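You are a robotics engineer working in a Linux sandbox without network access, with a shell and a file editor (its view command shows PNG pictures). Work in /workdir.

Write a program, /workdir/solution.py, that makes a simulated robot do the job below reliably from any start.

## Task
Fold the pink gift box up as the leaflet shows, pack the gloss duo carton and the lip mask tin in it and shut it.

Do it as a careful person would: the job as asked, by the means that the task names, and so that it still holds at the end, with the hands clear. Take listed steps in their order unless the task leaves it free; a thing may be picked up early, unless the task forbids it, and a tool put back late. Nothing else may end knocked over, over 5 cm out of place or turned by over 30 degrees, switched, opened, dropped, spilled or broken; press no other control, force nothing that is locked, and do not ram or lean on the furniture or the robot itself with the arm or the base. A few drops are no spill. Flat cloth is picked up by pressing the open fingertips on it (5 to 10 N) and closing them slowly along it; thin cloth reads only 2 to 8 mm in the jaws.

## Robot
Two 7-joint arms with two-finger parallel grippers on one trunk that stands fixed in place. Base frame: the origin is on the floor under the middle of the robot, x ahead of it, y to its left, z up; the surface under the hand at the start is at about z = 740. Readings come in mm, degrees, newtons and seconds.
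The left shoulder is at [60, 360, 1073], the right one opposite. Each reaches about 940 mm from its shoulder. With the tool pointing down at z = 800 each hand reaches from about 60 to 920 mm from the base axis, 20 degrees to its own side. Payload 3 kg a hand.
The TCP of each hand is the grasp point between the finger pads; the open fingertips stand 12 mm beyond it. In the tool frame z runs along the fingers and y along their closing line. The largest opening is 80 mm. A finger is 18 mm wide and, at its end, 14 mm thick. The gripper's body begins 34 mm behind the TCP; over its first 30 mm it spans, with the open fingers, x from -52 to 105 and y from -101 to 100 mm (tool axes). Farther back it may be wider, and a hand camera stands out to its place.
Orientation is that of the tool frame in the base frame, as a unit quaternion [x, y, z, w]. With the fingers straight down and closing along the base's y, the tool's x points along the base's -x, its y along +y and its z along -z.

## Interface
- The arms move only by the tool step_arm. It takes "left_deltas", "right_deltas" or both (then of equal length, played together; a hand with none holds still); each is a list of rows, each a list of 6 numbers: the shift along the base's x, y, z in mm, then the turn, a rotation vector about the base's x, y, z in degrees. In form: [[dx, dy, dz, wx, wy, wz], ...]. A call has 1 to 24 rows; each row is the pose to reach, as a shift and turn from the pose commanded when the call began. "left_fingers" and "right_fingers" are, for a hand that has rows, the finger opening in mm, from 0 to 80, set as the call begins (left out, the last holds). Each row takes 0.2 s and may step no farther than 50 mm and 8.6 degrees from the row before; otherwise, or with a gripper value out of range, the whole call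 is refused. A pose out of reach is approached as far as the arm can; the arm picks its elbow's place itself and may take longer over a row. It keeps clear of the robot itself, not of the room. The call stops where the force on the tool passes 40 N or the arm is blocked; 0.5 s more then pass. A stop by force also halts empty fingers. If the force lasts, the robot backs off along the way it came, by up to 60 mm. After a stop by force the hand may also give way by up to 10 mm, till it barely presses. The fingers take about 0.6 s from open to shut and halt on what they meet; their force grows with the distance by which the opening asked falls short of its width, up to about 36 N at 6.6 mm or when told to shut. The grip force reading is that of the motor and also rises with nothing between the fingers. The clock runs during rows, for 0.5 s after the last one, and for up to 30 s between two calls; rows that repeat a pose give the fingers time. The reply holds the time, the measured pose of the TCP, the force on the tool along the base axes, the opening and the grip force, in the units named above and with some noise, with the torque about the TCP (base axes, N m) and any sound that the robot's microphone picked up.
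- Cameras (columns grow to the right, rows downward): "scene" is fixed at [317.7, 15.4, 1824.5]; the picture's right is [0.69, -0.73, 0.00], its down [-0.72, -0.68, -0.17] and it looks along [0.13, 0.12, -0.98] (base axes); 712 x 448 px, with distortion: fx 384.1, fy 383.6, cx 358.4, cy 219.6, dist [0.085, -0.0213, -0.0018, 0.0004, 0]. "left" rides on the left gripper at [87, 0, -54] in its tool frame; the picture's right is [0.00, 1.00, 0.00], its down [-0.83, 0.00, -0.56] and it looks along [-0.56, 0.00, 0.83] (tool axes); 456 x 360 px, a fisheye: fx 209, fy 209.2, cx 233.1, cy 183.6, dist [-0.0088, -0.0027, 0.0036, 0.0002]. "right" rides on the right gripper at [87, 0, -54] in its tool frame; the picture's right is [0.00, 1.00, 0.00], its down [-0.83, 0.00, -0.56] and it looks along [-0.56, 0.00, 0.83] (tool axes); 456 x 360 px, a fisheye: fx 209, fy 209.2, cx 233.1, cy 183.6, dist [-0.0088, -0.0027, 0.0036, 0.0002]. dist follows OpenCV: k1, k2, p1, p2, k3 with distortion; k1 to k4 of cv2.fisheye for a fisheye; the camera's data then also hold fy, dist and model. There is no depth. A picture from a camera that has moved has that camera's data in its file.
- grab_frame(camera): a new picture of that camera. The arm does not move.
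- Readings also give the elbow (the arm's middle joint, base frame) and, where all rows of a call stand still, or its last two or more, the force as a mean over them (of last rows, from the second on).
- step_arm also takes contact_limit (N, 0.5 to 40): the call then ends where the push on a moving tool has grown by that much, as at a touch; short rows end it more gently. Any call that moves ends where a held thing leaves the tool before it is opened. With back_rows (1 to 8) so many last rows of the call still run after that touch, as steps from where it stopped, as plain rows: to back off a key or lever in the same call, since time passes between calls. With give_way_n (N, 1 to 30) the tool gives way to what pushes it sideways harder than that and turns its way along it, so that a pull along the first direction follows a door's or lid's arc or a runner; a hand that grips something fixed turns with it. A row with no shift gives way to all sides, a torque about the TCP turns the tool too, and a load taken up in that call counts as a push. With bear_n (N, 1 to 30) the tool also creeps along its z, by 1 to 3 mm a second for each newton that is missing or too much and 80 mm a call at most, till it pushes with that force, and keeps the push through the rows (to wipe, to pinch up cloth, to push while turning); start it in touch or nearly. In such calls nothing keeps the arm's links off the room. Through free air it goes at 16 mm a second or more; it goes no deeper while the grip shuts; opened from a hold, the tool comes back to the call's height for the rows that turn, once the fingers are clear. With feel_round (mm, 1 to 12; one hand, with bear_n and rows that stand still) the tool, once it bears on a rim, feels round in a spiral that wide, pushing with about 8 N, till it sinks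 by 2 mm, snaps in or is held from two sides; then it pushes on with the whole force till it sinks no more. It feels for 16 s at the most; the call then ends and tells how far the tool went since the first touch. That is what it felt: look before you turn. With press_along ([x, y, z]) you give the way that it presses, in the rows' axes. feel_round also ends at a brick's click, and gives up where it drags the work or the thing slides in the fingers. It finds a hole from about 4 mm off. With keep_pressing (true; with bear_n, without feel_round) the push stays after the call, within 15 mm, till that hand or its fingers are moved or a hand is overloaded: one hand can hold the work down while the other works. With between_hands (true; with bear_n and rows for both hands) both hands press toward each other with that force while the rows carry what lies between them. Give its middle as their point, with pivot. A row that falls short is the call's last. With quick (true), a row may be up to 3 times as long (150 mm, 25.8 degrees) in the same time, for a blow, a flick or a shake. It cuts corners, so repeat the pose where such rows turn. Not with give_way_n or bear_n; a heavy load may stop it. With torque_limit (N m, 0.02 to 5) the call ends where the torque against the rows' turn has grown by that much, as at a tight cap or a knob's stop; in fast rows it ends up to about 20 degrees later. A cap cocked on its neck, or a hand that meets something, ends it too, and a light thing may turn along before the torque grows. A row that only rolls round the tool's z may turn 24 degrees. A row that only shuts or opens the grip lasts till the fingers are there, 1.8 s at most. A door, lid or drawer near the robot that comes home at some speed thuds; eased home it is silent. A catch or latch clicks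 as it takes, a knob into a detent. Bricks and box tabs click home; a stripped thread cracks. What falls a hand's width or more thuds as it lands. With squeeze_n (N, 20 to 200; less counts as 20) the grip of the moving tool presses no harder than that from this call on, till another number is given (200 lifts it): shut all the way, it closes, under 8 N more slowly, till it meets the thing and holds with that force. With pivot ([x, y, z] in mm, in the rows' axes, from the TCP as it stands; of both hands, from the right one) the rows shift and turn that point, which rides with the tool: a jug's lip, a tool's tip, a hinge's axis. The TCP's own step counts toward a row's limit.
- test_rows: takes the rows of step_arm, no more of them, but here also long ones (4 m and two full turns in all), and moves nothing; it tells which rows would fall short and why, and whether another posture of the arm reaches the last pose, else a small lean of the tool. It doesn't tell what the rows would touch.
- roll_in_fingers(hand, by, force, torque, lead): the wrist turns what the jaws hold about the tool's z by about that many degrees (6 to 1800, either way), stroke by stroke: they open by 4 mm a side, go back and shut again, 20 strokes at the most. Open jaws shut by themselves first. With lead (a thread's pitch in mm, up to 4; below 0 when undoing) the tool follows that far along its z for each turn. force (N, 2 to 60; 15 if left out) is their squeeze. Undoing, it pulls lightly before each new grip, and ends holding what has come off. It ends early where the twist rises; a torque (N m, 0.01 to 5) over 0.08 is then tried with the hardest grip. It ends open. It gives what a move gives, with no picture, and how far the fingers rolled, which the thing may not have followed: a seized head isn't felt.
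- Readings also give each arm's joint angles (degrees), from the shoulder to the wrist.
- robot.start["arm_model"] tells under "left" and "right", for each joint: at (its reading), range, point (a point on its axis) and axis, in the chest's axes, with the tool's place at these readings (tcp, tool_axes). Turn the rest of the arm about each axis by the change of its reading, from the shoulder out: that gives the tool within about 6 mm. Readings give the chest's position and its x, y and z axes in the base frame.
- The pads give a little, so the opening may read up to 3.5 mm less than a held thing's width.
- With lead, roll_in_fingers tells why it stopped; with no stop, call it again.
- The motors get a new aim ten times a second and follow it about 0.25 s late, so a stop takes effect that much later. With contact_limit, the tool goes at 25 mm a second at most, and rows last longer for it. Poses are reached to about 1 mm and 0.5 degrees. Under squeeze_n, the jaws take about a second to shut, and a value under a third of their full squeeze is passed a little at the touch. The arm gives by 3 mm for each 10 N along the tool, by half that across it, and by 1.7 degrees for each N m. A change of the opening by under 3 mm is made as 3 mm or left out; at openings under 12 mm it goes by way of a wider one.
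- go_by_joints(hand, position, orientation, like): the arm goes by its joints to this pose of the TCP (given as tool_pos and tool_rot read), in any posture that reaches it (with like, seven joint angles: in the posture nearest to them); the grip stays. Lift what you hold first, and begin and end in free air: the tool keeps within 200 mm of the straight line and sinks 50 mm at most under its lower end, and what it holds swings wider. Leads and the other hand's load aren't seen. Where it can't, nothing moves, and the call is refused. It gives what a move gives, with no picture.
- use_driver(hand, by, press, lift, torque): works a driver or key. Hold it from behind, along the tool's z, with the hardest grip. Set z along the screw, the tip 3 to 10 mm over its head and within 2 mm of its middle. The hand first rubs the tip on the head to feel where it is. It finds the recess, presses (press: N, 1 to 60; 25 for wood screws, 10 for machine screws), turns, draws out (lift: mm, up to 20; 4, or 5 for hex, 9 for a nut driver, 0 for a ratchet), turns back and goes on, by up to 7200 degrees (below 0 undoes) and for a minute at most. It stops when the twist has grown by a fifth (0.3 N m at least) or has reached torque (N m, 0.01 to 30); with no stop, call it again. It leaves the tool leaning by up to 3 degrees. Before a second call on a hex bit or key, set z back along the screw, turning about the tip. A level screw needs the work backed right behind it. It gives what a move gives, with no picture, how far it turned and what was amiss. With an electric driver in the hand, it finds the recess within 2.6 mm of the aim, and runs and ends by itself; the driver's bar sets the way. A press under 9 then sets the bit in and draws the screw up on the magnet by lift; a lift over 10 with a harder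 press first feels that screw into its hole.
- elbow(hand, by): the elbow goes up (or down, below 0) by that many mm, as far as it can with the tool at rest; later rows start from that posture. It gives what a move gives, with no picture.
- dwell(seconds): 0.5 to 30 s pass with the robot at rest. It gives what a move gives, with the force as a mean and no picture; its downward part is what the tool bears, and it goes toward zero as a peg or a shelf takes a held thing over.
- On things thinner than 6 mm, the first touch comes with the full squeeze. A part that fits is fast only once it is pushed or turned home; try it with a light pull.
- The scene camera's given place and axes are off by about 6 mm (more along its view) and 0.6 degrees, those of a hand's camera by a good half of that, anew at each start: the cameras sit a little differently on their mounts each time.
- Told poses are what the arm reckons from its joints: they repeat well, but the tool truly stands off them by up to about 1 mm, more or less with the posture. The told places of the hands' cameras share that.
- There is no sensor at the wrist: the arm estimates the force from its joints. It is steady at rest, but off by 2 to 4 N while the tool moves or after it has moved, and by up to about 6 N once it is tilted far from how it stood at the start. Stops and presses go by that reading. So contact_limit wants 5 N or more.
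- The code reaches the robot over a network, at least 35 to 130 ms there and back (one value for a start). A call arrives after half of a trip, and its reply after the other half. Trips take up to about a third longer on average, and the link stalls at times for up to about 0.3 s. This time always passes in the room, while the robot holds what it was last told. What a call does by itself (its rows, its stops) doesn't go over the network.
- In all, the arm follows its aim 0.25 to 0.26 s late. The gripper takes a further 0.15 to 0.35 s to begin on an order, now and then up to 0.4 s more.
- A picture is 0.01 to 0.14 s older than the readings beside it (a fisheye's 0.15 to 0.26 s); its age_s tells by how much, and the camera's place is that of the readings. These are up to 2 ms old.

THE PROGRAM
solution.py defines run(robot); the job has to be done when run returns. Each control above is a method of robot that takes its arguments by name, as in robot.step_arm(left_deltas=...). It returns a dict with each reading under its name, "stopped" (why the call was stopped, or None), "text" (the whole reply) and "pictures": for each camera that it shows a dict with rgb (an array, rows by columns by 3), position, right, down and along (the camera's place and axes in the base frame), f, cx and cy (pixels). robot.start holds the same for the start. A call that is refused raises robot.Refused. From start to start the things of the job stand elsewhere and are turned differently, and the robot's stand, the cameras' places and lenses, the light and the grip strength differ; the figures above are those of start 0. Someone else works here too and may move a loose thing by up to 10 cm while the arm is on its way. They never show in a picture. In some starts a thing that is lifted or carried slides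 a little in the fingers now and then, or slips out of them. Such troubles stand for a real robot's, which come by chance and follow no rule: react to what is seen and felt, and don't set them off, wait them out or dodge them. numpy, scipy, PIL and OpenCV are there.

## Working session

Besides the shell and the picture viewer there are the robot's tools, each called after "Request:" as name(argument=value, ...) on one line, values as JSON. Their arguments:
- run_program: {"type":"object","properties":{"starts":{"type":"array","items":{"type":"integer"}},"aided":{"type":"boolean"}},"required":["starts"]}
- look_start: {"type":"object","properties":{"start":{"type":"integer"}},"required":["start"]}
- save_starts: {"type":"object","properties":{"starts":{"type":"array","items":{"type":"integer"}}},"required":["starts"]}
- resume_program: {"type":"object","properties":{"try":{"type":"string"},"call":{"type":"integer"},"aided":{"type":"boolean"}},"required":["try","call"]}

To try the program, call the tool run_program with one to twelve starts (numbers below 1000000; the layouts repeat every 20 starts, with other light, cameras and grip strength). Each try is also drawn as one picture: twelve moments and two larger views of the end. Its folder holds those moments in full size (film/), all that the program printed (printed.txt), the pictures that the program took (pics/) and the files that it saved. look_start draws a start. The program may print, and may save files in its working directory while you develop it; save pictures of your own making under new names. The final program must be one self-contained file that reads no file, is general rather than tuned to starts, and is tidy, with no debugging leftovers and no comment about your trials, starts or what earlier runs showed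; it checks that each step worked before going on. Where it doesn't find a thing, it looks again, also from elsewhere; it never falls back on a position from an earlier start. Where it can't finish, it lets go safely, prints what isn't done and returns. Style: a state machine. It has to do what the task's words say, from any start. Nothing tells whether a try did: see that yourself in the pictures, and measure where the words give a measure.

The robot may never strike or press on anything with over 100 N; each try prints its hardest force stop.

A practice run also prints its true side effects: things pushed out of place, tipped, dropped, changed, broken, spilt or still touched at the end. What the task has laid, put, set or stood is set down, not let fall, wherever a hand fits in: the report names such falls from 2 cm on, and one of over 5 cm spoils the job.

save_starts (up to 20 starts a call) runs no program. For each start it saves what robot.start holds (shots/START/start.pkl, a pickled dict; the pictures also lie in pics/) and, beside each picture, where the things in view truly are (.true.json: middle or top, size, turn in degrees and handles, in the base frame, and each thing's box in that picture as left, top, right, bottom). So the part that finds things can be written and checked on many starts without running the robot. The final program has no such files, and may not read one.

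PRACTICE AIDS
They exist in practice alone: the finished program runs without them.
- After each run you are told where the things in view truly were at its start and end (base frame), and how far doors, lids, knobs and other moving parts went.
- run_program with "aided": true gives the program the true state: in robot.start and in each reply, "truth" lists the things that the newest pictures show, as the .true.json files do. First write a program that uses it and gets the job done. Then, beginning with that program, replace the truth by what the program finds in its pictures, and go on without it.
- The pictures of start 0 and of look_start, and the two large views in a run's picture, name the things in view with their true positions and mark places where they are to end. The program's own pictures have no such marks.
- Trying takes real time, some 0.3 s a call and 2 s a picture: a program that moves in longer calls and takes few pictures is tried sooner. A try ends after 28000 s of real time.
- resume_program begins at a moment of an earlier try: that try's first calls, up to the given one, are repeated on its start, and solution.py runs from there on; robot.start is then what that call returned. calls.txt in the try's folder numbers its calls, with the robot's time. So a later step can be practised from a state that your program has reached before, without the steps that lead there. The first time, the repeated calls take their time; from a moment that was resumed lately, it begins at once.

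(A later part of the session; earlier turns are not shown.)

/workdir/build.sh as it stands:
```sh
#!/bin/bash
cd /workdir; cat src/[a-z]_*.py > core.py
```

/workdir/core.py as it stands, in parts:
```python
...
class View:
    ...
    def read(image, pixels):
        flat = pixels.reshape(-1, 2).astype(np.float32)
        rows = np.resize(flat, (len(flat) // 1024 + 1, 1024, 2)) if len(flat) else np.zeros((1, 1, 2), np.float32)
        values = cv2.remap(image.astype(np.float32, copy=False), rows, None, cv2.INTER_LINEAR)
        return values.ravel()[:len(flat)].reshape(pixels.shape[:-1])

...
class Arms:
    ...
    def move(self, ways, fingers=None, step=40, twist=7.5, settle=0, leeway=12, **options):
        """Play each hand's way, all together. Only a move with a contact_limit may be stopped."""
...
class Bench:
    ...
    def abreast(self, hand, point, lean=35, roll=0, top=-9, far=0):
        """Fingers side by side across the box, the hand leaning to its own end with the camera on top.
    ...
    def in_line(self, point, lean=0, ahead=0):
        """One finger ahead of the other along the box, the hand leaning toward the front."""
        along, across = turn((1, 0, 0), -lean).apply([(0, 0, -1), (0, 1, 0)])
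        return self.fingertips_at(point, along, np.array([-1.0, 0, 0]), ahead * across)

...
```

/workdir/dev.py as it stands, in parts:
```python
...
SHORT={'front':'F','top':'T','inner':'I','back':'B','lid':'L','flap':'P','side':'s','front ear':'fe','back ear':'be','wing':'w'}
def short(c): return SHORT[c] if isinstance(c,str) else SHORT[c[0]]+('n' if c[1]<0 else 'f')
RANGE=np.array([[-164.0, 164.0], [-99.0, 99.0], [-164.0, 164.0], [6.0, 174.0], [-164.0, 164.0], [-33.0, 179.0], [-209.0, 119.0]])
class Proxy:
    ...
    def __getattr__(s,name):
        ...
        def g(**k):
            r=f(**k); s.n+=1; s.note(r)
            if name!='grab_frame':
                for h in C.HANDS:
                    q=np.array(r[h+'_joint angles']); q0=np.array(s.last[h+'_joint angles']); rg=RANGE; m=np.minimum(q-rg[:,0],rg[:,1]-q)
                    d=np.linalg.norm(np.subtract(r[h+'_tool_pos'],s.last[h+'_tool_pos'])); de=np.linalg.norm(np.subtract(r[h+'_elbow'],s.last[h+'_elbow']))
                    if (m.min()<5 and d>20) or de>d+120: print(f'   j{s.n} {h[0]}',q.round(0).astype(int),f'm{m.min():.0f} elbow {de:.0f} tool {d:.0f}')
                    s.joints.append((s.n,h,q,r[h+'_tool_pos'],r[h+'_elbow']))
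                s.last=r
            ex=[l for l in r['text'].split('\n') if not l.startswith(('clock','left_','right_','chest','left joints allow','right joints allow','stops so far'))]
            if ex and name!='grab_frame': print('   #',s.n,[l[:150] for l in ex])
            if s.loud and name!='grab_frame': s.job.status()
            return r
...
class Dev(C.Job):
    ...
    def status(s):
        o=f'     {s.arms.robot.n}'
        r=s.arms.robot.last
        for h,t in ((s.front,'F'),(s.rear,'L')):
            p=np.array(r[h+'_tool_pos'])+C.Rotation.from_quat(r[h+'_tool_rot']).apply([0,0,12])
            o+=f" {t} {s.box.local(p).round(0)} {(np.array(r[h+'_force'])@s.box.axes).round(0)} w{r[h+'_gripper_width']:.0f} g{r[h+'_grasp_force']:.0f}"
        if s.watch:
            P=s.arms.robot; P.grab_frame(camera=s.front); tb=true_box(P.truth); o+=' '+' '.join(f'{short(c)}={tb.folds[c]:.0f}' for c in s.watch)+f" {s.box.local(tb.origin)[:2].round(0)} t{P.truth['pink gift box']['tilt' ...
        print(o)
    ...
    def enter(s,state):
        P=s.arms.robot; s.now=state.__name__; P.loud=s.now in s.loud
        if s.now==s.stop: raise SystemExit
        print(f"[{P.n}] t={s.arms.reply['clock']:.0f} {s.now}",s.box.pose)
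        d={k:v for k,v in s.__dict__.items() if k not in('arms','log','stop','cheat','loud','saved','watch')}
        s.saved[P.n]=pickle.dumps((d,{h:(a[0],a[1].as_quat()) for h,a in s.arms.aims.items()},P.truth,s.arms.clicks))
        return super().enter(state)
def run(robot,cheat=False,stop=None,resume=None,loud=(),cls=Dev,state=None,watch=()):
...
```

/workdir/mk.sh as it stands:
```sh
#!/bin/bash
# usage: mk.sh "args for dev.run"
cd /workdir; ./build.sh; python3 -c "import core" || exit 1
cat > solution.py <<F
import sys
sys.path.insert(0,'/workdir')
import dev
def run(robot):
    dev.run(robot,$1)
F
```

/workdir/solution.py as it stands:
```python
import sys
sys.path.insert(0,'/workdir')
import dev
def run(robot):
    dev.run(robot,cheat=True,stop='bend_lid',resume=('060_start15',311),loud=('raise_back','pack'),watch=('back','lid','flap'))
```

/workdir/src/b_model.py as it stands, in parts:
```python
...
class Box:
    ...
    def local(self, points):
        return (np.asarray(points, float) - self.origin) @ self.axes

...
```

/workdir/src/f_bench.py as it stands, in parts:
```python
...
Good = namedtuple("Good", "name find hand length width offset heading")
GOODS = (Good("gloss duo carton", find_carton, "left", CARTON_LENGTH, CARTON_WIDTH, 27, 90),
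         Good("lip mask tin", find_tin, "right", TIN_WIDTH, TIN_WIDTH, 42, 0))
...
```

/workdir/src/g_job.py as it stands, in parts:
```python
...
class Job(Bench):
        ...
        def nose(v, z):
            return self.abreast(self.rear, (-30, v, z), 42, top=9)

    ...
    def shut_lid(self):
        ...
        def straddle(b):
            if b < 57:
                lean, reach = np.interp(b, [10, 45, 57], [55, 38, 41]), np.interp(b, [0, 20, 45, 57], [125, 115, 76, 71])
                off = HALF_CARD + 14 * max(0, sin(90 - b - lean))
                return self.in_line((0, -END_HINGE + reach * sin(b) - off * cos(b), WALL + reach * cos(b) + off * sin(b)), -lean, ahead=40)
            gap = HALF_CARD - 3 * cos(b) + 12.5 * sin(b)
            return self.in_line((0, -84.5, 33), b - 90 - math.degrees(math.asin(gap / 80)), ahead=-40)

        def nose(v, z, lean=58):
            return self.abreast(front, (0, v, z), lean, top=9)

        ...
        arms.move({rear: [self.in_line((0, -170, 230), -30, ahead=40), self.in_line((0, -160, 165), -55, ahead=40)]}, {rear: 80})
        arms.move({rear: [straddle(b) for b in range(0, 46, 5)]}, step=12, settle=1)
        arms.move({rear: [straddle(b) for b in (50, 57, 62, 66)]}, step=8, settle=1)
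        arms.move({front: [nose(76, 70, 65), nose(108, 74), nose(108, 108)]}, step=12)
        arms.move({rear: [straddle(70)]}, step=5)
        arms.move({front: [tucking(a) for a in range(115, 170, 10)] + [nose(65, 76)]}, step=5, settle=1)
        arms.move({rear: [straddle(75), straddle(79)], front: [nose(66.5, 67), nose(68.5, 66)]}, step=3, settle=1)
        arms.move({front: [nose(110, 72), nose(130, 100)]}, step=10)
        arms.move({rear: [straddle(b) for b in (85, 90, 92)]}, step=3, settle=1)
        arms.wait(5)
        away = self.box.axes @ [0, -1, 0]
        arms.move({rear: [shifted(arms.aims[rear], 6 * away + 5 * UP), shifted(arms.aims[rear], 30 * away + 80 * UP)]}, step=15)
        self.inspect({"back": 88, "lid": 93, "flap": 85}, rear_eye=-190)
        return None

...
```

Request:
resume_program(try="060_start15", call=311, aided=true)

```text
start 15: the program ran to its end; ended at 611 s after 100 calls; force stops 0; side effects: none; picture: runs/061_start15/film.png
truly, at the start (base frame, mm): pink gift box middle [426.0, 130.0, 741.0], turned -170.0 degrees; gloss duo carton middle [495.0, 460.0, 749.0], turned 48.0 degrees; pink gift box inside top [426.0, 129.0, 743.0], turned -170.0 degrees; lip mask tin middle [441.0, -269.0, 749.0], turned -71.0 degrees; pink gift box left lid wing middle [563.0, -55.0, 741.0], turned to 0.0 degrees (shut 90.0, open 0.0); pink gift box lid flap middle [476.0, -163.0, 741.0], turned to 0.0 degrees (shut 90.0, open 0.0); pink gift box lid middle [460.0, -70.0, 741.0], turned to 0.0 degrees (shut 90.0, open 0.0); pink gift box left back ear middle [555.0, 48.0, 741.0], turned to 0.0 degrees (shut 90.0, open 0.0); pink gift box left front ear middle [520.0, 255.0, 741.0], turned to -0.0 degrees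 (shut 90.0, open 0.0); pink gift box back wall middle [443.0, 28.0, 741.0], turned to -0.0 degrees (shut 90.0, open 0.0); gift box leaflet middle [746.0, 128.0, 873.0], turned -81.0 degrees; pink gift box inner wall middle [399.0, 284.0, 741.0], turned to 0.0 degrees (shut 90.0, open 0.0); pink gift box wall top middle [403.0, 259.0, 741.0], turned to -0.0 degrees (shut 90.0, open 0.0); pink gift box right lid wing middle [358.0, -90.0, 741.0], turned to 0.0 degrees (shut 90.0, open 0.0); pink gift box front wall middle [408.0, 233.0, 741.0], turned to -0.0 degrees (shut 90.0, open 0.0); pink gift box left side middle [538.0, 150.0, 741.0], turned to 0.0 degrees (shut 90.0, open 0.0)
truly, at the end (base frame, mm): pink gift box middle [487.0, 179.0, 741.0], turned 180.0 degrees; gloss duo carton middle [513.0, 175.0, 752.0], turned 90.0 degrees; pink gift box inside top [487.0, 177.0, 743.0], turned 180.0 degrees; lip mask tin middle [445.0, 178.0, 752.0], turned -71.0 degrees; pink gift box wall top middle [487.0, 257.0, 787.0], turned to 84.6 degrees (shut 90.0, open 0.0); pink gift box front wall middle [487.0, 260.0, 764.0], turned to 89.4 degrees (shut 90.0, open 0.0); pink gift box left front ear middle [551.0, 257.0, 765.0], turned to 89.6 degrees (shut 90.0, open 0.0); pink gift box inner wall middle [487.0, 253.0, 765.0], turned to 94.5 degrees (shut 90.0, open 0.0); pink gift box lid flap middle [487.0, -48.0, 893.0], turned to 54.4 degrees (shut 90.0, open 0.0); pink gift box left side middle [579.0, 179.0, 764.0], turned to 88.9 degrees (shut 90.0, open 0.0); pink gift box lid middle [487.0, 7.0, 823.0], turned to 0.2 degrees (shut 90.0, open 0.0); pink gift box right side middle [395.0, 179.0, 764.0], turned to 88.9 degrees (shut 90.0, open 0.0); pink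 gift box left lid wing middle [572.0, 16.0, 838.0], turned to 96.4 degrees (shut 90.0, open 0.0); pink gift box right lid wing middle [401.0, 16.0, 838.0], turned to 92.9 degrees (shut 90.0, open 0.0); pink gift box left back ear middle [554.0, 98.0, 764.0], turned to 85.6 degrees (shut 90.0, open 0.0); pink gift box right back ear middle [421.0, 101.0, 764.0], turned to 90.5 degrees (shut 90.0, open 0.0)
truly, parts that move: pink gift box left lid wing turns from 90 (shut) to 0 (open) degrees: 0 at the start, 0 to 165.8 on the way, 96.4 at the end; pink gift box lid flap turns from 90 (shut) to 0 (open) degrees: 0 at the start, 0 to 96.7 on the way, 54.4 at the end; pink gift box lid turns from 90 (shut) to 0 (open) degrees: 0 at the start, -0.4 to 12.4 on the way, 0.2 at the end; pink gift box left back ear turns from 90 (shut) to 0 (open) degrees: 0 at the start, 0 to 85.6 on the way, 85.6 at the end; pink gift box left front ear turns from 90 (shut) to 0 (open) degrees: -0 at the start, -0 to 99.6 on the way, 89.6 at the end; pink gift box back wall turns from 90 (shut) to 0 (open) degrees: -0 at the start, -1.1 to 90.6 on the way, 42.1 at the end; pink gift box inner wall turns from 90 (shut) to 0 (open) degrees: 0 at the start, 0 to 108.3 on the way, 94.5 at the end; pink gift box wall top turns from 90 (shut) to 0 (open) degrees: -0 at the start, -0 to 98.5 on the way, 84.6 at the end
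 t0
   # 364 ["stopped in row 5 (left hand): the force on the tool changed by as much as was asked; the commanded pose now lies on the row's line, as far along as th"]
     364 F [27. -3.  9.] [-2. -1. -0.] w47 g21 L [  28. -414.  151.] [ 1.  1. -0.] w80 g0 B=42 L=0 P=54 [-0. -0.] t0
     366 F [27. -3.  9.] [-2. -1. -0.] w57 g0 L [  28. -414.  151.] [1. 1. 0.] w80 g0 B=42 L=0 P=54 [-0. -0.] t0
     368 F [26. -3. 99.] [-1. -2. -2.] w57 g0 L [  28. -414.  151.] [ 1.  1. -0.] w80 g0 B=42 L=0 P=54 [-0. -0.] t0
     370 F [ 41.  -3. 161.] [-1. -3.  1.] w80 g0 L [  28. -415.  151.] [ 0.  0. -1.] w80 g0 B=42 L=0 P=54 [-0. -0.] t0
     373 F [ 29. 184. 151.] [-2.  1. -1.] w80 g0 L [  30. -415.  151.] [1. 1. 2.] w80 g0 B=42 L=0 P=54 [-0. -0.] t0
     377 F [ 29. 184. 152.] [-1. -0. -1.] w80 g0 L [ -28. -524.  161.] [0. 0. 1.] w80 g0 B=42 L=0 P=54 [-0. -1.] t0
     380 F [ 29. 184. 152.] [-1.  1. -1.] w80 g0 L [ -43. -525.   75.] [2. 1. 1.] w80 g0 B=42 L=0 P=54 [-0. -1.] t0
     383 F [ 29. 184. 152.] [-1.  0. -2.] w80 g0 L [ -43. -525.    6.] [ 1. -1.  3.] w80 g0 B=42 L=0 P=54 [-0. -1.] t0
     385 F [ 29. 184. 152.] [-1.  0. -2.] w80 g0 L [ -43. -526.    6.] [ 1. -1.  3.] w51 g21 B=42 L=0 P=54 [-0. -1.] t0
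     387 F [ 29. 184. 152.] [-1.  0. -2.] w80 g0 L [ -43. -525.   17.] [0. 1. 1.] w51 g21 B=42 L=0 P=54 [-0. -1.] t0
     389 F [ 29. 184. 152.] [ 0.  2. -2.] w80 g0 L [-162. -370.   18.] [ 2. -0. -0.] w51 g21 B=42 L=0 P=54 [-0. -1.] t0
     391 F [ 29. 184. 152.] [ 0.  2. -2.] w80 g0 L [-162.   -3.   19.] [-0. -1.  1.] w51 g21 B=42 L=0 P=54 [-0. -1.] t0
     393 F [ 29. 184. 152.] [ 1.  2. -2.] w80 g0 L [-160.   -3.   64.] [0. 0. 0.] w51 g20 B=42 L=0 P=54 [-0. -1.] t0
     395 F [ 29. 184. 152.] [ 1.  4. -2.] w80 g0 L [-42.  -3.  64.] [ 1. -0. -1.] w51 g21 B=42 L=0 P=54 [-0. -1.] t0
     397 F [ 29. 184. 152.] [ 1.  2. -2.] w80 g0 L [-42.  -3.  20.] [1. 1. 1.] w51 g22 B=42 L=0 P=54 [-0. -1.] t0
     399 F [ 29. 184. 152.] [ 1.  2. -2.] w80 g0 L [-41.  -3.   9.] [2. 1. 4.] w51 g21 B=42 L=0 P=54 [-0. -1.] t0
     401 F [ 29. 184. 152.] [ 1.  2. -2.] w80 g0 L [-41.  -3.   9.] [ 2.  2. -0.] w61 g0 B=42 L=0 P=54 [-0. -1.] t0
     403 F [ 29. 184. 152.] [-0.  2. -0.] w80 g0 L [-42.  -3.  97.] [ 1. -0.  1.] w61 g0 B=42 L=0 P=54 [-0. -1.] t0
     405 F [ 29. 184. 152.] [-1.  1. -4.] w80 g0 L [-26.  -3. 160.] [4. 0. 0.] w80 g0 B=42 L=0 P=54 [-0. -1.] t0
     408 F [ 29. 185. 152.] [-2.  1. -2.] w80 g0 L [  30. -414.  152.] [2. 1. 1.] w80 g0 B=42 L=0 P=54 [-0. -1.] t0
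```

```bash
cd /workdir; head -c 5000 runs/061_start15/printed.txt; head -3 runs/060_start15/calls.txt; tail -2 runs/060_start15/calls.txt
```

```text
[311] t=495 raise_back [431.7 179.6  89.8]
     312 F [  0.  78. 100.] [-1. -1. -0.] w40 g0 L [  30. -256.  151.] [1. 1. 2.] w80 g0 B=-0 L=0 P=54 [-1. -1.] t0
     315 F [-1. 78. 28.] [-2. -1. -0.] w40 g0 L [  30. -256.  151.] [0. 1. 2.] w80 g0 B=-0 L=0 P=54 [-1. -1.] t0
     317 F [-1. 78. 28.] [-2. -1. -0.] w10 g21 L [  30. -256.  151.] [1. 2. 2.] w80 g0 B=-0 L=0 P=54 [-1. -2.] t0
     319 F [-0. 81. 29.] [-0. -1. -2.] w10 g21 L [  31. -256.  151.] [1. 1. 2.] w80 g0 B=-0 L=-0 P=54 [-0.  0.] t6
     321 F [-0. 81. 29.] [-2. -1. -1.] w10 g21 L [ -25. -256.  151.] [1. 2. 2.] w80 g0 B=-0 L=-0 P=54 [-1.  1.] t6
     323 F [-0. 82. 29.] [-4. -2. -0.] w10 g21 L [  -1. -343.    9.] [1. 1. 2.] w40 g0 B=-0 L=-0 P=54 [-1.  1.] t6
     325 F [-0. 82. 29.] [-4. -2. -1.] w10 g21 L [  -0. -274.    8.] [1. 0. 1.] w40 g0 B=-0 L=-0 P=54 [-1.  1.] t6
     327 F [-0. 78. 28.] [-2.  1. -1.] w10 g21 L [  -0. -275.    8.] [ 1. -0.  0.] w40 g0 B=-0 L=4 P=55 [ 0. -0.] t0
     329 F [-0. 78. 28.] [-1. -1.  1.] w10 g21 L [ -1. -98. 176.] [-1.  0.  2.] w40 g0 B=77 L=12 P=54 [ 0. -1.] t1
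     331 F [-0. 78. 28.] [-0.  0. -1.] w10 g21 L [ -0. -55. 174.] [1. 0. 1.] w40 g0 B=91 L=12 P=54 [ 0. -0.] t1
     333 F [-0. 78. 28.] [ 0.  1. -1.] w10 g21 L [ -0. -55. 174.] [1. 0. 1.] w40 g0 B=91 L=12 P=54 [ 0. -0.] t1
     335 F [-0. 78. 28.] [-1. -1. -1.] w10 g21 L [  -0. -315.   73.] [1. 3. 2.] w40 g0 B=42 L=0 P=54 [ 0. -0.] t0
     337 F [-0. 78. 28.] [-1. -1. -1.] w40 g0 L [  -0. -315.   73.] [1. 3. 2.] w40 g0 B=42 L=0 P=54 [ 0. -0.] t0
     339 F [ 30. 185. 151.] [-1.  1. -2.] w80 g0 L [  29. -414.  152.] [1. 2. 0.] w80 g0 B=42 L=0 P=54 [ 0. -0.] t0
  343 q=0.96 err[ 0.4  0.5 -0.1] [487. 179.  90.] B=42
[343] t=539 pack [487.4 179.5  89.9]
     344 F [ 22. 281. 161.] [-1.  0. -1.] w80 g0 L [  28. -414.  152.] [0. 2. 2.] w80 g0 B=42 L=0 P=54 [-0. -0.] t0
     347 F [  6. 282.  74.] [ 1. -0. -1.] w80 g0 L [  28. -415.  152.] [0. 1. 2.] w80 g0 B=42 L=0 P=54 [-0. -0.] t0
     350 F [  7. 282.   6.] [-1.  1. -0.] w80 g0 L [  28. -415.  152.] [1. 0. 2.] w80 g0 B=42 L=0 P=54 [-0. -0.] t0
     352 F [  7. 282.   6.] [-1.  1. -1.] w47 g20 L [  28. -415.  151.] [1. 0. 1.] w80 g0 B=42 L=0 P=54 [-0. -0.] t0
     354 F [  7. 282.  18.] [ 0. -2. -2.] w47 g21 L [  28. -415.  151.] [1. 0. 1.] w80 g0 B=42 L=0 P=54 [-0. -0.] t0
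     356 F [ 27. 166.  18.] [-1.  1. -3.] w47 g20 L [  28. -414.  152.] [1. 0. 1.] w80 g0 B=42 L=0 P=54 [-0. -0.] t0
     358 F [ 26. 160.  63.] [ 0. -2. -2.] w47 g21 L [  28. -414.  151.] [1. 1. 1.] w80 g0 B=42 L=0 P=54 [-0. -0.] t0
   j360 l [ 13  19   8 139  -6  23 116] m3 elbow 78 tool 164
     360 F [26. -3. 64.] [-1. -2.  0.] w47 g21 L [  28. -414.  152.] [1. 1. 1.] w80 g0 B=42 L=0 P=54 [-0. -0.] t0
     362 F [27. -3. 20.] [-1. -2. -2.] w47 g20 L [  28. -414.  152.] [ 1.  1. -0.] w80 g0 B=42 L=0 P=54 [-0. -0.] t0
   # 364 ["stopped in row 5 (left hand): the force on the tool changed by as much as was asked; the commanded pose now lies on the row's line, as far along as th"]
     364 F [27. -3.  9.] [-2. -1. -0.] w47 g21 L [  28. -414.  151.] [ 1.  1. -0.] w80 g0 B=42 L=0 P=54 [-0. -0.] t0
     366 F [27. -3.  9.] [-2. -1. -0.] w57 g0 L [  28. -414.  151.] [1. 1. 0.] w80 g0 B=42 L=0 P=54 [-0. -0.] t0
     368 F [26. -3. 99.] [-1. -2. -2.] w57 g0 L [  28. -414.  151.] [ 1.  1. -0.] w80 g0 B=42 L=0 P=54 [-0. -0.] t0
     370 F [ 41.  -3. 161.] [-1. -3.  1.] w80 g0 L [  28. -415.  151.] [ 0.  0. -1.] w80 g0 B=42 L=0 P=54 [-0. -0.] t0
     373 F [ 29. 184. 151.] [-2.  1. -1.] w80 g0 L [  30. -415.  151.] [1. 1. 2.] w80 g0 B=42 L=0 P=54 [-0. -0.] t0
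     377 F [ 29. 184. 152.] [-1. -0. -1.] w80 g0 L [ -28. -524.  161.] [0. 0. 1.] w80 g0 B=42 L=0 P=54 [-0. -1.] t0
     380 F [ 29. 184. 152.] [-1.  1. -1.] w80 g0 L [ -43. -525.   75.] [2. 1. 1.] w80 g0 B=42 L=0 P=54 [-0. -1.] t0
     383 F [ 29. 184. 152.] [-1.  0. -2.] w80 g0 L [ -43. -525.    6.] [ 1. -1.  3.] w80 g0 B=42 L=0 P=54 [-0. -1.] t0
     385 F [ 29. 184. 152.] [-1.  0. -2.] w80 g0 L [ -43. -526.    6.] [ 1. -1.  3.] w51 g21 B=42 L=0 P=54 [-0. -1.] t0
     387 F [ 29. 184. 152.] [-1.  0. -2.] w80 g0 L [ -43. -525.   17.] [0. 1. 1.] w51 g21 B=42 L=0 P=54 [-0. -1.] t0
     389 F [ 29. 184. 152.] [ 0.  2. -2.] w80 g0 L [-162. -370.   18.] [ 2. -0. -0.] w51 g21 B=42 L=0 P=54 [-0. -1.] t0
     391 F [ 29. 184. 152.] [ 0.  2. -2.] w80 g0 L [-162.   -3.   19.] [-0. -1.  1.] w51 g21 B=42 L=0 P=54 [-0. -1.] t0
     393 F [ 29. 184. 152.] [ 1.  2. -2.] w80 g0 L [-160.   -3.   64.] [0. 0. 0.] w51 g20 B=42 L=0 P=54 [-0. -1.] t0
     395 F [ 29. 184. 152.] [ 1.  4. -2.] w80 g0 L [-42.  -3.  64.] [ 1. -0. -1.] w51 g21 B=42 L=0 P=54 [-0. -1.] t0
     397 F [ 29. 184. 152.] [ 1.  2. -2.] w80 g0 L [-42.  -3.  20.] [1. 1. 1.] w51 g22 B=42 L=0 P=54 [-0. -1.] t0
     399 F [ 29. 184. 152.] [ 1.  2. -2.] w80 g0 L [-41.  -3.   9.] [2. 1. 4.] w51 g21 B=42 L=0 P=54 [-0. -1.] t0
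     401 F [ 29. 184. 152.] [ 1.  2. -2.] w80 g0 L [-41.  -3.   9.] [ 2.  2. -0.] w61 g0 B=42 L=0 P=54 [-0. -1.] t0
    1 2.4 s step_arm
2 2.5 s grab_frame
3 2.6 s grab_frame
321 513.2 s step_arm
322 513.4 s grab_frame
```

```bash
cd /workdir && sed -i 's/CARTON_WIDTH, 27, 90)/CARTON_WIDTH, 27, -90)/' src/f_bench.py && python3 - <<'E'
p='dev.py'; s=open(p).read()
s=s.replace("        if s.now==s.stop: raise SystemExit\n","")
s=s.replace("        return super().enter(state)","        if s.now==s.stop: raise SystemExit\n        return super().enter(state)")
s=s.replace("print('   #',s.n,[l[:150] for l in ex])","print('   #',s.n,[l[:90] for l in ex])")
s=s.replace("""            p=np.array(r[h+'_tool_pos'])+C""","""            if np.abs(np.subtract(r[h+'_tool_pos'],getattr(s,'_p'+h,0))).max()<0.7 and np.abs(np.subtract(r[h+'_force'],getattr(s,'_f'+h,0))).max()<3 and abs(r[h+'_gripper_width']-getattr(s,'_w'+h,0))<1: continue
            setattr(s,'_p'+h,r[h+'_tool_pos']); setattr(s,'_f'+h,r[h+'_force']); setattr(s,'_w'+h,r[h+'_gripper_width'])
            p=np.array(r[h+'_tool_pos'])+C""")
s=s.replace("{s.box.local(p).round(0)} {(np.array(r[h+'_force'])@s.box.axes).round(0)}","{I(s.box.local(p))} {I(np.array(r[h+'_force'])@s.box.axes)}").replace("{s.box.local(tb.origin)[:2].round(0)}","{I(s.box.local(tb.origin)[:2])}")
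s=s.replace("def short(c)","def I(v): return '('+','.join(str(int(round(x))) for x in v)+')'\ndef short(c)")
open(p,'w').write(s)
E
./mk.sh "cheat=True,resume=('061_start15',343),loud=('bend_lid','shut_lid'),watch=('back','lid','flap')"
```

```text
(no output)
```

Request:
resume_program(try="061_start15", call=343, aided=true)

```text
start 15: the program ran to its end; ended at 672 s after 87 calls; force stops 0; side effects: none; picture: runs/062_start15/film.png
truly, at the start (base frame, mm): pink gift box middle [426.0, 130.0, 741.0], turned -170.0 degrees; gloss duo carton middle [495.0, 460.0, 749.0], turned 48.0 degrees; pink gift box inside top [426.0, 129.0, 743.0], turned -170.0 degrees; lip mask tin middle [441.0, -269.0, 749.0], turned -71.0 degrees; pink gift box left lid wing middle [563.0, -55.0, 741.0], turned to 0.0 degrees (shut 90.0, open 0.0); pink gift box lid flap middle [476.0, -163.0, 741.0], turned to 0.0 degrees (shut 90.0, open 0.0); pink gift box lid middle [460.0, -70.0, 741.0], turned to 0.0 degrees (shut 90.0, open 0.0); pink gift box left back ear middle [555.0, 48.0, 741.0], turned to 0.0 degrees (shut 90.0, open 0.0); pink gift box left front ear middle [520.0, 255.0, 741.0], turned to -0.0 degrees (shut 90.0, open 0.0); pink gift box back wall middle [443.0, 28.0, 741.0], turned to -0.0 degrees (shut 90.0, open 0.0); gift box leaflet middle [746.0, 128.0, 873.0], turned -81.0 degrees; pink gift box inner wall middle [399.0, 284.0, 741.0], turned to 0.0 degrees (shut 90.0, open 0.0); pink gift box wall top middle [403.0, 259.0, 741.0], turned to -0.0 degrees (shut 90.0, open 0.0); pink gift box right lid wing middle [358.0, -90.0, 741.0], turned to 0.0 degrees (shut 90.0, open 0.0); pink gift box front wall middle [408.0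, 233.0, 741.0], turned to -0.0 degrees (shut 90.0, open 0.0); pink gift box left side middle [538.0, 150.0, 741.0], turned to 0.0 degrees (shut 90.0, open 0.0)
truly, at the end (base frame, mm): pink gift box middle [487.0, 176.0, 741.0], turned -180.0 degrees; gloss duo carton middle [513.0, 175.0, 752.0], turned -90.0 degrees; pink gift box inside top [487.0, 175.0, 743.0], turned -180.0 degrees; lip mask tin middle [445.0, 175.0, 752.0], turned -71.0 degrees; pink gift box lid middle [487.0, 88.0, 851.0], turned to 53.0 degrees (shut 90.0, open 0.0); pink gift box left lid wing middle [572.0, 106.0, 849.0], turned to 95.9 degrees (shut 90.0, open 0.0); pink gift box lid flap middle [487.0, 123.0, 935.0], turned to 38.3 degrees (shut 90.0, open 0.0); pink gift box wall top middle [486.0, 255.0, 787.0], turned to 85.6 degrees (shut 90.0, open 0.0); pink gift box front wall middle [486.0, 258.0, 764.0], turned to 89.4 degrees (shut 90.0, open 0.0); pink gift box back wall middle [487.0, 81.0, 759.0], turned to 52.5 degrees (shut 90.0, open 0.0); pink gift box inner wall middle [486.0, 251.0, 765.0], turned to 93.5 degrees (shut 90.0, open 0.0); pink gift box right lid wing middle [401.0, 105.0, 849.0], turned to 92.4 degrees (shut 90.0, open 0.0); pink gift box left back ear middle [554.0, 97.0, 764.0], turned to 86.2 degrees (shut 90.0, open 0.0); pink gift box right back ear middle [421.0, 97.0, 764.0], turned to 89.0 degrees (shut 90.0, open 0.0); pink gift box left side middle [578.0, 177.0, 764.0], turned to 88.9 degrees (shut 90.0, open 0.0); pink gift box right side middle [395.0, 176.0, 764.0], turned to 88.9 degrees (shut 90.0, open 0.0)
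truly, parts that move: pink gift box left lid wing turns from 90 (shut) to 0 (open) degrees: 0 at the start, 0 to 96.4 on the way, 95.9 at the end; pink gift box lid flap turns from 90 (shut) to 0 (open) degrees: 0 at the start, 0 to 77.7 on the way, 38.3 at the end; pink gift box lid turns from 90 (shut) to 0 (open) degrees: 0 at the start, -0.4 to 87 on the way, 53 at the end; pink gift box left back ear turns from 90 (shut) to 0 (open) degrees: 0 at the start, 0 to 90.1 on the way, 86.2 at the end; pink gift box left front ear turns from 90 (shut) to 0 (open) degrees: -0 at the start, -0 to 90 on the way, 89.6 at the end; pink gift box back wall turns from 90 (shut) to 0 (open) degrees: -0 at the start, -0.1 to 90.6 on the way, 52.5 at the end; pink gift box inner wall turns from 90 (shut) to 0 (open) degrees: 0 at the start, 0 to 97.7 on the way, 93.5 at the end; pink gift box wall top turns from 90 (shut) to 0 (open) degrees: -0 at the start, -0 to 85.6 on the way, 85.6 at the end
[343] t=539 pack [487.4 179.5  89.9]
   # 355 ['stopped in row 5 (left hand): the force on the tool changed by as much as was asked; the c']
   # 375 ['stopped in row 5 (right hand): the force on the tool changed by as much as was asked; the ']
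[382] t=610 bend_lid [487.3 179.1  89.9]
     383 F (0,76,94) (1,4,-2) w60 g0 L (30,-414,152) (0,1,0) w80 g0 B=42 L=0 P=54 (0,0) t0
     385 F (-1,76,59) (0,1,-1) w60 g0 B=42 L=0 P=54 (0,0) t0
     387 F (0,77,56) (0,1,8) w60 g0 B=42 L=0 P=54 (0,0) t0
     389 F (1,77,56) (-1,2,13) w60 g0 B=42 L=0 P=54 (0,0) t0
     391 L (0,-346,93) (0,1,2) w40 g0 B=42 L=0 P=54 (0,0) t0
     393 L (0,-87,177) (3,0,1) w40 g0 B=86 L=6 P=54 (0,-1) t0
     395 L (0,35,102) (1,1,3) w40 g0 B=90 L=66 P=54 (0,-1) t0
     397 B=90 L=66 P=54 (0,-1) t0
     399 L (0,-163,205) (0,1,0) w40 g0 B=90 L=36 P=54 (0,-1) t0
  403 q=0.99 err[0.3 1.  0.1] [487. 178.  90.] B=50 L=36
[403] t=635 shut_lid [487.3 179.   90.1]
     404 F (1,77,56) (-1,5,16) w60 g1 L (0,-182,133) (1,1,2) w80 g0 B=50 L=36 P=54 (0,-1) t0
     406 L (0,-61,77) (1,2,1) w80 g0 B=80 L=59 P=54 (0,-1) t0
     408 L (1,-51,55) (1,-1,2) w80 g0 B=90 L=67 P=54 (0,-1) t0
     410 F (-1,113,100) (2,2,-2) w60 g0 B=90 L=67 P=54 (0,-1) t0
     412 L (0,-49,53) (1,0,3) w80 g0 B=90 L=70 P=54 (0,0) t0
     414 F (0,72,69) (0,7,-1) w60 g0 L (1,-51,52) (1,-4,1) w80 g0 B=86 L=81 P=78 (0,-1) t0
     416 F (0,75,63) (-1,7,16) w60 g0 L (1,-50,50) (-3,-9,6) w80 g0 B=86 L=82 P=71 (0,-2) t0
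     418 F (0,135,93) (0,3,-2) w60 g0 L (0,-47,47) (0,0,1) w80 g0 B=90 L=80 P=55 (0,-1) t0
     420 L (2,-45,45) (-3,-3,13) w79 g0 B=91 L=87 P=26 (1,1) t0
     422 B=91 L=87 P=22 (1,1) t0
     424 L (0,-75,119) (0,0,0) w80 g0 B=74 L=60 P=38 (0,-3) t0
     426 F (30,184,152) (-2,1,-2) w80 g0 L (31,-205,152) (1,2,1) w80 g0 B=52 L=53 P=38 (0,-3) t0
  430 q=0.99 err[0.1 1.6 0.3] [487. 176.  90.] B=52 L=53 P=38
```

```bash
cd /workdir && for r in 046 047; do echo == $r; cat runs/${r}_start0/solution.py; cut -c1-230 runs/${r}_start0/printed.txt; done
```

```text
== 046
import sys, os
sys.path.insert(0,'/workdir')
from lib import *
def run(robot):
    J=Job(robot); F,L=J.F,J.L
    J.A.grab('scene'); J.A.grab(F); B=J.loc()
    T=J.A.truth
    J.rep=lambda t,*n:print(J.A.n,t,J.ang('back wall','lid','lid flap','left lid wing','right lid wing'),T['pink gift box']['tilt'],T['pink gift box']['centre'],J.force(F),J.force(L))
    J.flap3(); J.A.grab('scene'); B=J.loc(); J.rep('flap')
    J.backwall(); J.A.grab('scene'); B=J.loc(); J.rep('back')
    J.closeA(); J.A.grab(F); J.A.grab('scene'); J.rep('A')
25 flap [-0.1, 0.1, 56.4, 94.4, 94.8] 0 [557.0, 145.0, 742.0] [ 0.5 -0.5  0.5] [ 0.5  0.8 -1. ]
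39 back [42.0, 0.2, 56.4, 94.3, 94.8] 0 [557.0, 145.0, 741.0] [0.1 1.  0.1] [ 1.9 -0.9 -0.3]
49 A [49.3, 35.1, 56.3, 94.3, 94.7] 0 [558.0, 145.0, 741.0] [-0.3  0.6 15.5] [-1.1 -0.3 -1.7]
== 047
import sys, os
sys.path.insert(0,'/workdir')
from lib import *
def run(robot):
    J=Job(robot); F,L=J.F,J.L
    J.A.grab('scene'); J.A.grab(F); B=J.loc()
    T=J.A.truth
    def rep(t):
        J.A.grab(F); print(J.A.n,t,J.ang('back wall','lid','lid flap','left lid wing','right lid wing','front wall','wall top'),T['pink gift box']['tilt'],T['pink gift box']['centre'],J.force(F),J.force(L))
    def S(b,extra=0):
        if b<57:
            lam=np.interp(b,[10,45,57],[55,38,41]); d=np.interp(b,[0,20,45,57],[125,115,76,71])
            o=1.3+14*max(0,sind(90-b-lam))
            return B.home((0,-81.5+d*sind(b)-o*cosd(b),45.5+d*cosd(b)+o*sind(b)),-lam,ay=40)
        n=np.array([-cosd(b),sind(b)]); rear=np.array([-84.5,33.]); gap=1.3-(rear-[-81.5,45.5])@n
        lam=90-b+math.degrees(math.asin(gap/80))
        return B.home((0,*rear),-lam,ay=-40)
    J.mv({L:[B.home((0,-170,230),-30,ay=40),B.home((0,-160,165),-55,ay=40)]},{L:80}); rep('behind')
    J.mv({L:[S(b) for b in range(0,46,5)]},step=12,hold=1); rep('b45')
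    J.mv({L:[S(b) for b in (50,57,62,66)]},step=8,hold=1); rep('b66')
    G=lambda v,z,lean=58:B.std(F,(0,v,z),lean,ax=9)
    J.mv({F:[G(76,70,65),G(108,74),G(108,108)]},step=12); J.mv({L:S(70)},step=5); rep('ready')
    def K(dr,r=24):
        o=1.3+9*abs(sind(dr-148)); return B.std(F,(0,62.3+r*sind(dr)-o*cosd(dr),97.8+r*cosd(dr)+o*sind(dr)),58,ax=0)
    J.mv({F:[K(dr) for dr in range(115,170,10)]+[G(65,76)]},step=5,hold=1); rep('tuck')
    J.mv({L:[S(75),S(79)],F:[G(66.5,65),G(68.5,64)]},step=3,hold=1); rep('b79')
    J.mv({F:[G(110,70),G(130,100)]},step=10); rep('Foff')
    for b in (85,90,93):
        J.mv({L:S(b)},step=3,hold=1); rep(f'b{b}')
    J.dwell(5); rep('held')
    p,r=J.A.cmd[L]; v=B.M[:,1]
    J.mv({L:[(p-v*6+[0,0,5],r),(p-v*30+[0,0,80],r)]},step=15); rep('off')
    for i in range(4): J.dwell(15); rep('later')
    J.A.grab('scene'); J.A.grab(L)
4 behind [49.3, 35.1, 56.3, 94.3, 94.7, 89.5, 83.4] 0 [558.0, 145.0, 741.0] [-1.4  1.3 16.7] [ 1.4  0.  -0.1]
6 b45 [80.0, 58.7, 56.3, 94.3, 94.7, 89.6, 83.5] 0 [558.0, 145.0, 741.0] [-0.4  0.8 15.6] [ 2.3 -2.8  0. ]
8 b66 [90.5, 66.1, 56.2, 94.3, 94.7, 89.5, 83.5] 0 [558.0, 145.0, 741.0] [ 0.   0.6 15.6] [ 2.  -2.  -0.1]
11 ready [90.5, 69.5, 56.2, 94.3, 94.7, 89.4, 83.5] 0 [557.0, 147.0, 741.0] [ 0.4 -0.9  2.1] [ 2.5 -0.5 -0.5]
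13 tuck [85.8, 80.1, 85.7, 94.2, 94.6, 89.4, 83.5] 0 [557.0, 143.0, 741.0] [1.5 5.6 3.7] [ 2.8 -3.9 -0.8]
15 b79 [87.0, 83.4, 91.6, 94.1, 94.5, 89.4, 83.5] 0 [557.0, 143.0, 742.0] [ 0.9  1.9 12.9] [ 3.  -3.8  0.6]
17 Foff [86.3, 84.2, 90.7, 94.1, 94.4, 89.3, 83.6] 0 [557.0, 146.0, 741.0] [ 0.3 -0.1  2.4] [ 0.8 -1.  -1.4]
19 b85 [86.8, 88.8, 89.4, 93.9, 94.3, 89.4, 83.7] 0 [556.0, 148.0, 741.0] [ 0.5 -0.4  2. ] [ 3.2 -0.7  2.6]
21 b90 [87.2, 93.1, 85.8, 93.8, 94.2, 89.4, 85.1] 0 [556.0, 148.0, 741.0] [ 0.4 -0.4  2. ] [ 1.8 -2.3  2.2]
23 b93 [88.3, 94.1, 84.7, 93.8, 94.2, 89.4, 85.5] 0 [556.0, 148.0, 741.0] [ 0.5 -0.4  2.1] [-0.6 -2.9  3.5]
25 held [88.0, 94.5, 84.3, 93.8, 94.2, 89.4, 85.6] 0 [556.0, 148.0, 741.0] [ 0.4 -0.3  2. ] [-0.3 -3.2  3.3]
27 off [87.4, 95.1, 83.5, 93.8, 94.2, 89.4, 85.6] 0 [556.0, 147.0, 741.0] [ 0.5 -0.3  2. ] [ 0.1 -1.8  0.1]
29 later [87.4, 95.1, 83.5, 93.8, 94.2, 89.4, 85.6] 0 [556.0, 147.0, 741.0] [ 0.5 -0.3  2. ] [-0.1 -1.5  0.9]
31 later [87.4, 95.1, 83.5, 93.8, 94.2, 89.4, 85.6] 0 [556.0, 147.0, 741.0] [ 0.5 -0.3  2.1] [ 0.  -1.6  0.9]
33 later [87.4, 95.1, 83.5, 93.8, 94.2, 89.4, 85.6] 0 [556.0, 147.0, 741.0] [ 0.6 -0.3  2. ] [-0.1 -1.6  1. ]
35 later [87.4, 95.1, 83.5, 93.8, 94.2, 89.4, 85.6] 0 [556.0, 147.0, 741.0] [ 0.6 -0.3  2.1] [-0.2 -1.6  1. ]
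```

```bash
cd /workdir && python3 - <<'E'
p='src/g_job.py'; s=open(p).read()
a=s.index("        def nose(v, z, lean=58):"); b=s.index("        arms.move({rear: [straddle(b) for b in (85, 90, 92)]}")
s=s[:a]+'''        def nose(v, z, lean=45):
            return self.abreast(front, (0, v, z), lean, top=9)

        arms, front, rear = self.arms, self.front, self.rear
        arms.move({rear: [self.in_line((0, -170, 230), -30, ahead=40), self.in_line((0, -160, 165), -55, ahead=40)]}, {rear: 80})
        arms.move({rear: [straddle(b) for b in range(0, 46, 5)]}, step=12, settle=1)
        arms.move({rear: [straddle(b) for b in (50, 57, 62, 66)]}, step=8, settle=1)
        arms.move({front: [nose(76, 70, 65), nose(112, 74, 58), nose(112, 112), nose(92, 108)]}, step=12)
        arms.move({rear: [straddle(70)]}, step=5)
        arms.move({front: [nose(91, 93), nose(86, 82), nose(72, 77), nose(58, 74)]}, step=5, settle=1)
        arms.move({rear: [straddle(b) for b in (72, 75, 77, 79, 80)],
                   front: [nose(59, 71), nose(60, 67), nose(61, 64), nose(62, 63), nose(62, 63)]}, step=15, settle=1)
        arms.move({front: [nose(80, 66), nose(110, 72), nose(130, 100)]}, step=10)
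'''+s[b:]
open(p,'w').write(s)
E
./mk.sh "cheat=True,resume=('062_start15',403),loud=('shut_lid',),watch=('back','lid','flap')"
```

```text
(no output)
```

Request:
resume_program(try="062_start15", call=403, aided=true)

```text
start 15: the program ran to its end; ended at 673 s after 27 calls; force stops 0; side effects: none; picture: runs/063_start15/film.png
truly, at the start (base frame, mm): pink gift box middle [426.0, 130.0, 741.0], turned -170.0 degrees; gloss duo carton middle [495.0, 460.0, 749.0], turned 48.0 degrees; pink gift box inside top [426.0, 129.0, 743.0], turned -170.0 degrees; lip mask tin middle [441.0, -269.0, 749.0], turned -71.0 degrees; pink gift box left lid wing middle [563.0, -55.0, 741.0], turned to 0.0 degrees (shut 90.0, open 0.0); pink gift box lid flap middle [476.0, -163.0, 741.0], turned to 0.0 degrees (shut 90.0, open 0.0); pink gift box lid middle [460.0, -70.0, 741.0], turned to 0.0 degrees (shut 90.0, open 0.0); pink gift box left back ear middle [555.0, 48.0, 741.0], turned to 0.0 degrees (shut 90.0, open 0.0); pink gift box left front ear middle [520.0, 255.0, 741.0], turned to -0.0 degrees (shut 90.0, open 0.0); pink gift box back wall middle [443.0, 28.0, 741.0], turned to -0.0 degrees (shut 90.0, open 0.0); gift box leaflet middle [746.0, 128.0, 873.0], turned -81.0 degrees; pink gift box inner wall middle [399.0, 284.0, 741.0], turned to 0.0 degrees (shut 90.0, open 0.0); pink gift box wall top middle [403.0, 259.0, 741.0], turned to -0.0 degrees (shut 90.0, open 0.0); pink gift box right lid wing middle [358.0, -90.0, 741.0], turned to 0.0 degrees (shut 90.0, open 0.0); pink gift box front wall middle [408.0, 233.0, 741.0], turned to -0.0 degrees (shut 90.0, open 0.0); pink gift box left side middle [538.0, 150.0,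 741.0], turned to 0.0 degrees (shut 90.0, open 0.0)
truly, at the end (base frame, mm): pink gift box inside top [486.0, 179.0, 743.0], turned -180.0 degrees; pink gift box wall top middle [486.0, 260.0, 787.0], turned to 85.4 degrees (shut 90.0, open 0.0); pink gift box front wall middle [486.0, 263.0, 764.0], turned to 89.4 degrees (shut 90.0, open 0.0); pink gift box inner wall middle [486.0, 256.0, 765.0], turned to 93.7 degrees (shut 90.0, open 0.0); pink gift box lid flap middle [486.0, 251.0, 763.0], turned to 85.4 degrees (shut 90.0, open 0.0); pink gift box back wall middle [487.0, 99.0, 764.0], turned to 87.8 degrees (shut 90.0, open 0.0); pink gift box lid middle [486.0, 174.0, 784.0], turned to 94.3 degrees (shut 90.0, open 0.0); pink gift box left side middle [578.0, 182.0, 764.0], turned to 89.5 degrees (shut 90.0, open 0.0); pink gift box right lid wing middle [400.0, 176.0, 766.0], turned to 92.6 degrees (shut 90.0, open 0.0); pink gift box right side middle [395.0, 181.0, 764.0], turned to 89.5 degrees (shut 90.0, open 0.0); gift box leaflet middle [746.0, 128.0, 873.0], turned -81.0 degrees; dishtowel middle [674.0, 726.0, 759.0], its own corners [[647.0, 811.0, 743.0], [567.0, 653.0, 743.0], [762.0, 635.0, 743.0], [710.0, 862.0, 743.0]], 31% lying open
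truly, parts that move: pink gift box left lid wing turns from 90 (shut) to 0 (open) degrees: 0 at the start, 0 to 96.4 on the way, 95.9 at the end; pink gift box lid flap turns from 90 (shut) to 0 (open) degrees: 0 at the start, 0 to 113 on the way, 85.4 at the end; pink gift box lid turns from 90 (shut) to 0 (open) degrees: 0 at the start, 0 to 94.3 on the way, 94.3 at the end; pink gift box left back ear turns from 90 (shut) to 0 (open) degrees: 0 at the start, 0 to 90.8 on the way, 89.4 at the end; pink gift box left front ear turns from 90 (shut) to 0 (open) degrees: -0 at the start, -0 to 90 on the way, 89.6 at the end; pink gift box back wall turns from 90 (shut) to 0 (open) degrees: -0 at the start, -0 to 90.6 on the way, 87.8 at the end; pink gift box inner wall turns from 90 (shut) to 0 (open) degrees: 0 at the start, 0 to 94.5 on the way, 93.7 at the end; pink gift box wall top turns from 90 (shut) to 0 (open) degrees: -0 at the start, -0 to 85.4 on the way, 85.4 at the end
[403] t=636 shut_lid [487.3 179.   90.1]
     404 L (1,-183,132) (1,1,1) w80 g0 B=50 L=36 P=54 (0,-1) t0
     406 L (1,-62,77) (1,1,1) w80 g0 B=80 L=59 P=54 (0,-1) t0
     408 L (1,-51,55) (1,-1,2) w80 g0 B=91 L=67 P=54 (0,-1) t0
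     410 F (0,98,102) (-2,3,0) w60 g0 B=90 L=67 P=54 (0,0) t0
     412 L (1,-49,53) (1,0,2) w80 g0 B=91 L=70 P=54 (0,1) t0
     414 F (0,66,68) (0,6,-4) w60 g0 L (1,-52,53) (-1,-6,2) w80 g0 B=85 L=76 P=112 (0,-1) t0
     416 F (0,71,56) (0,7,-3) w60 g0 L (2,-49,48) (-2,-9,6) w80 g0 B=86 L=83 P=113 (1,-1) t0
     418 F (0,137,93) (-1,2,-2) w60 g0 L (0,-47,46) (-1,0,1) w80 g0 B=86 L=85 P=91 (-1,1) t0
     420 L (0,-44,40) (-2,-1,5) w80 g0 B=89 L=93 P=87 (-1,2) t0
     422 B=89 L=93 P=87 (-1,2) t0
     424 L (0,-75,118) (0,-1,1) w80 g0 B=88 L=94 P=85 (-1,2) t0
     426 F (29,184,152) (-1,1,-1) w80 g0 L (30,-205,152) (0,2,1) w80 g0 B=88 L=94 P=85 (-1,2) t0
  430 q=0.88 err[0.4 1.7 0.3] [486. 181.  90.] B=88 L=94 P=85 bef=89
```

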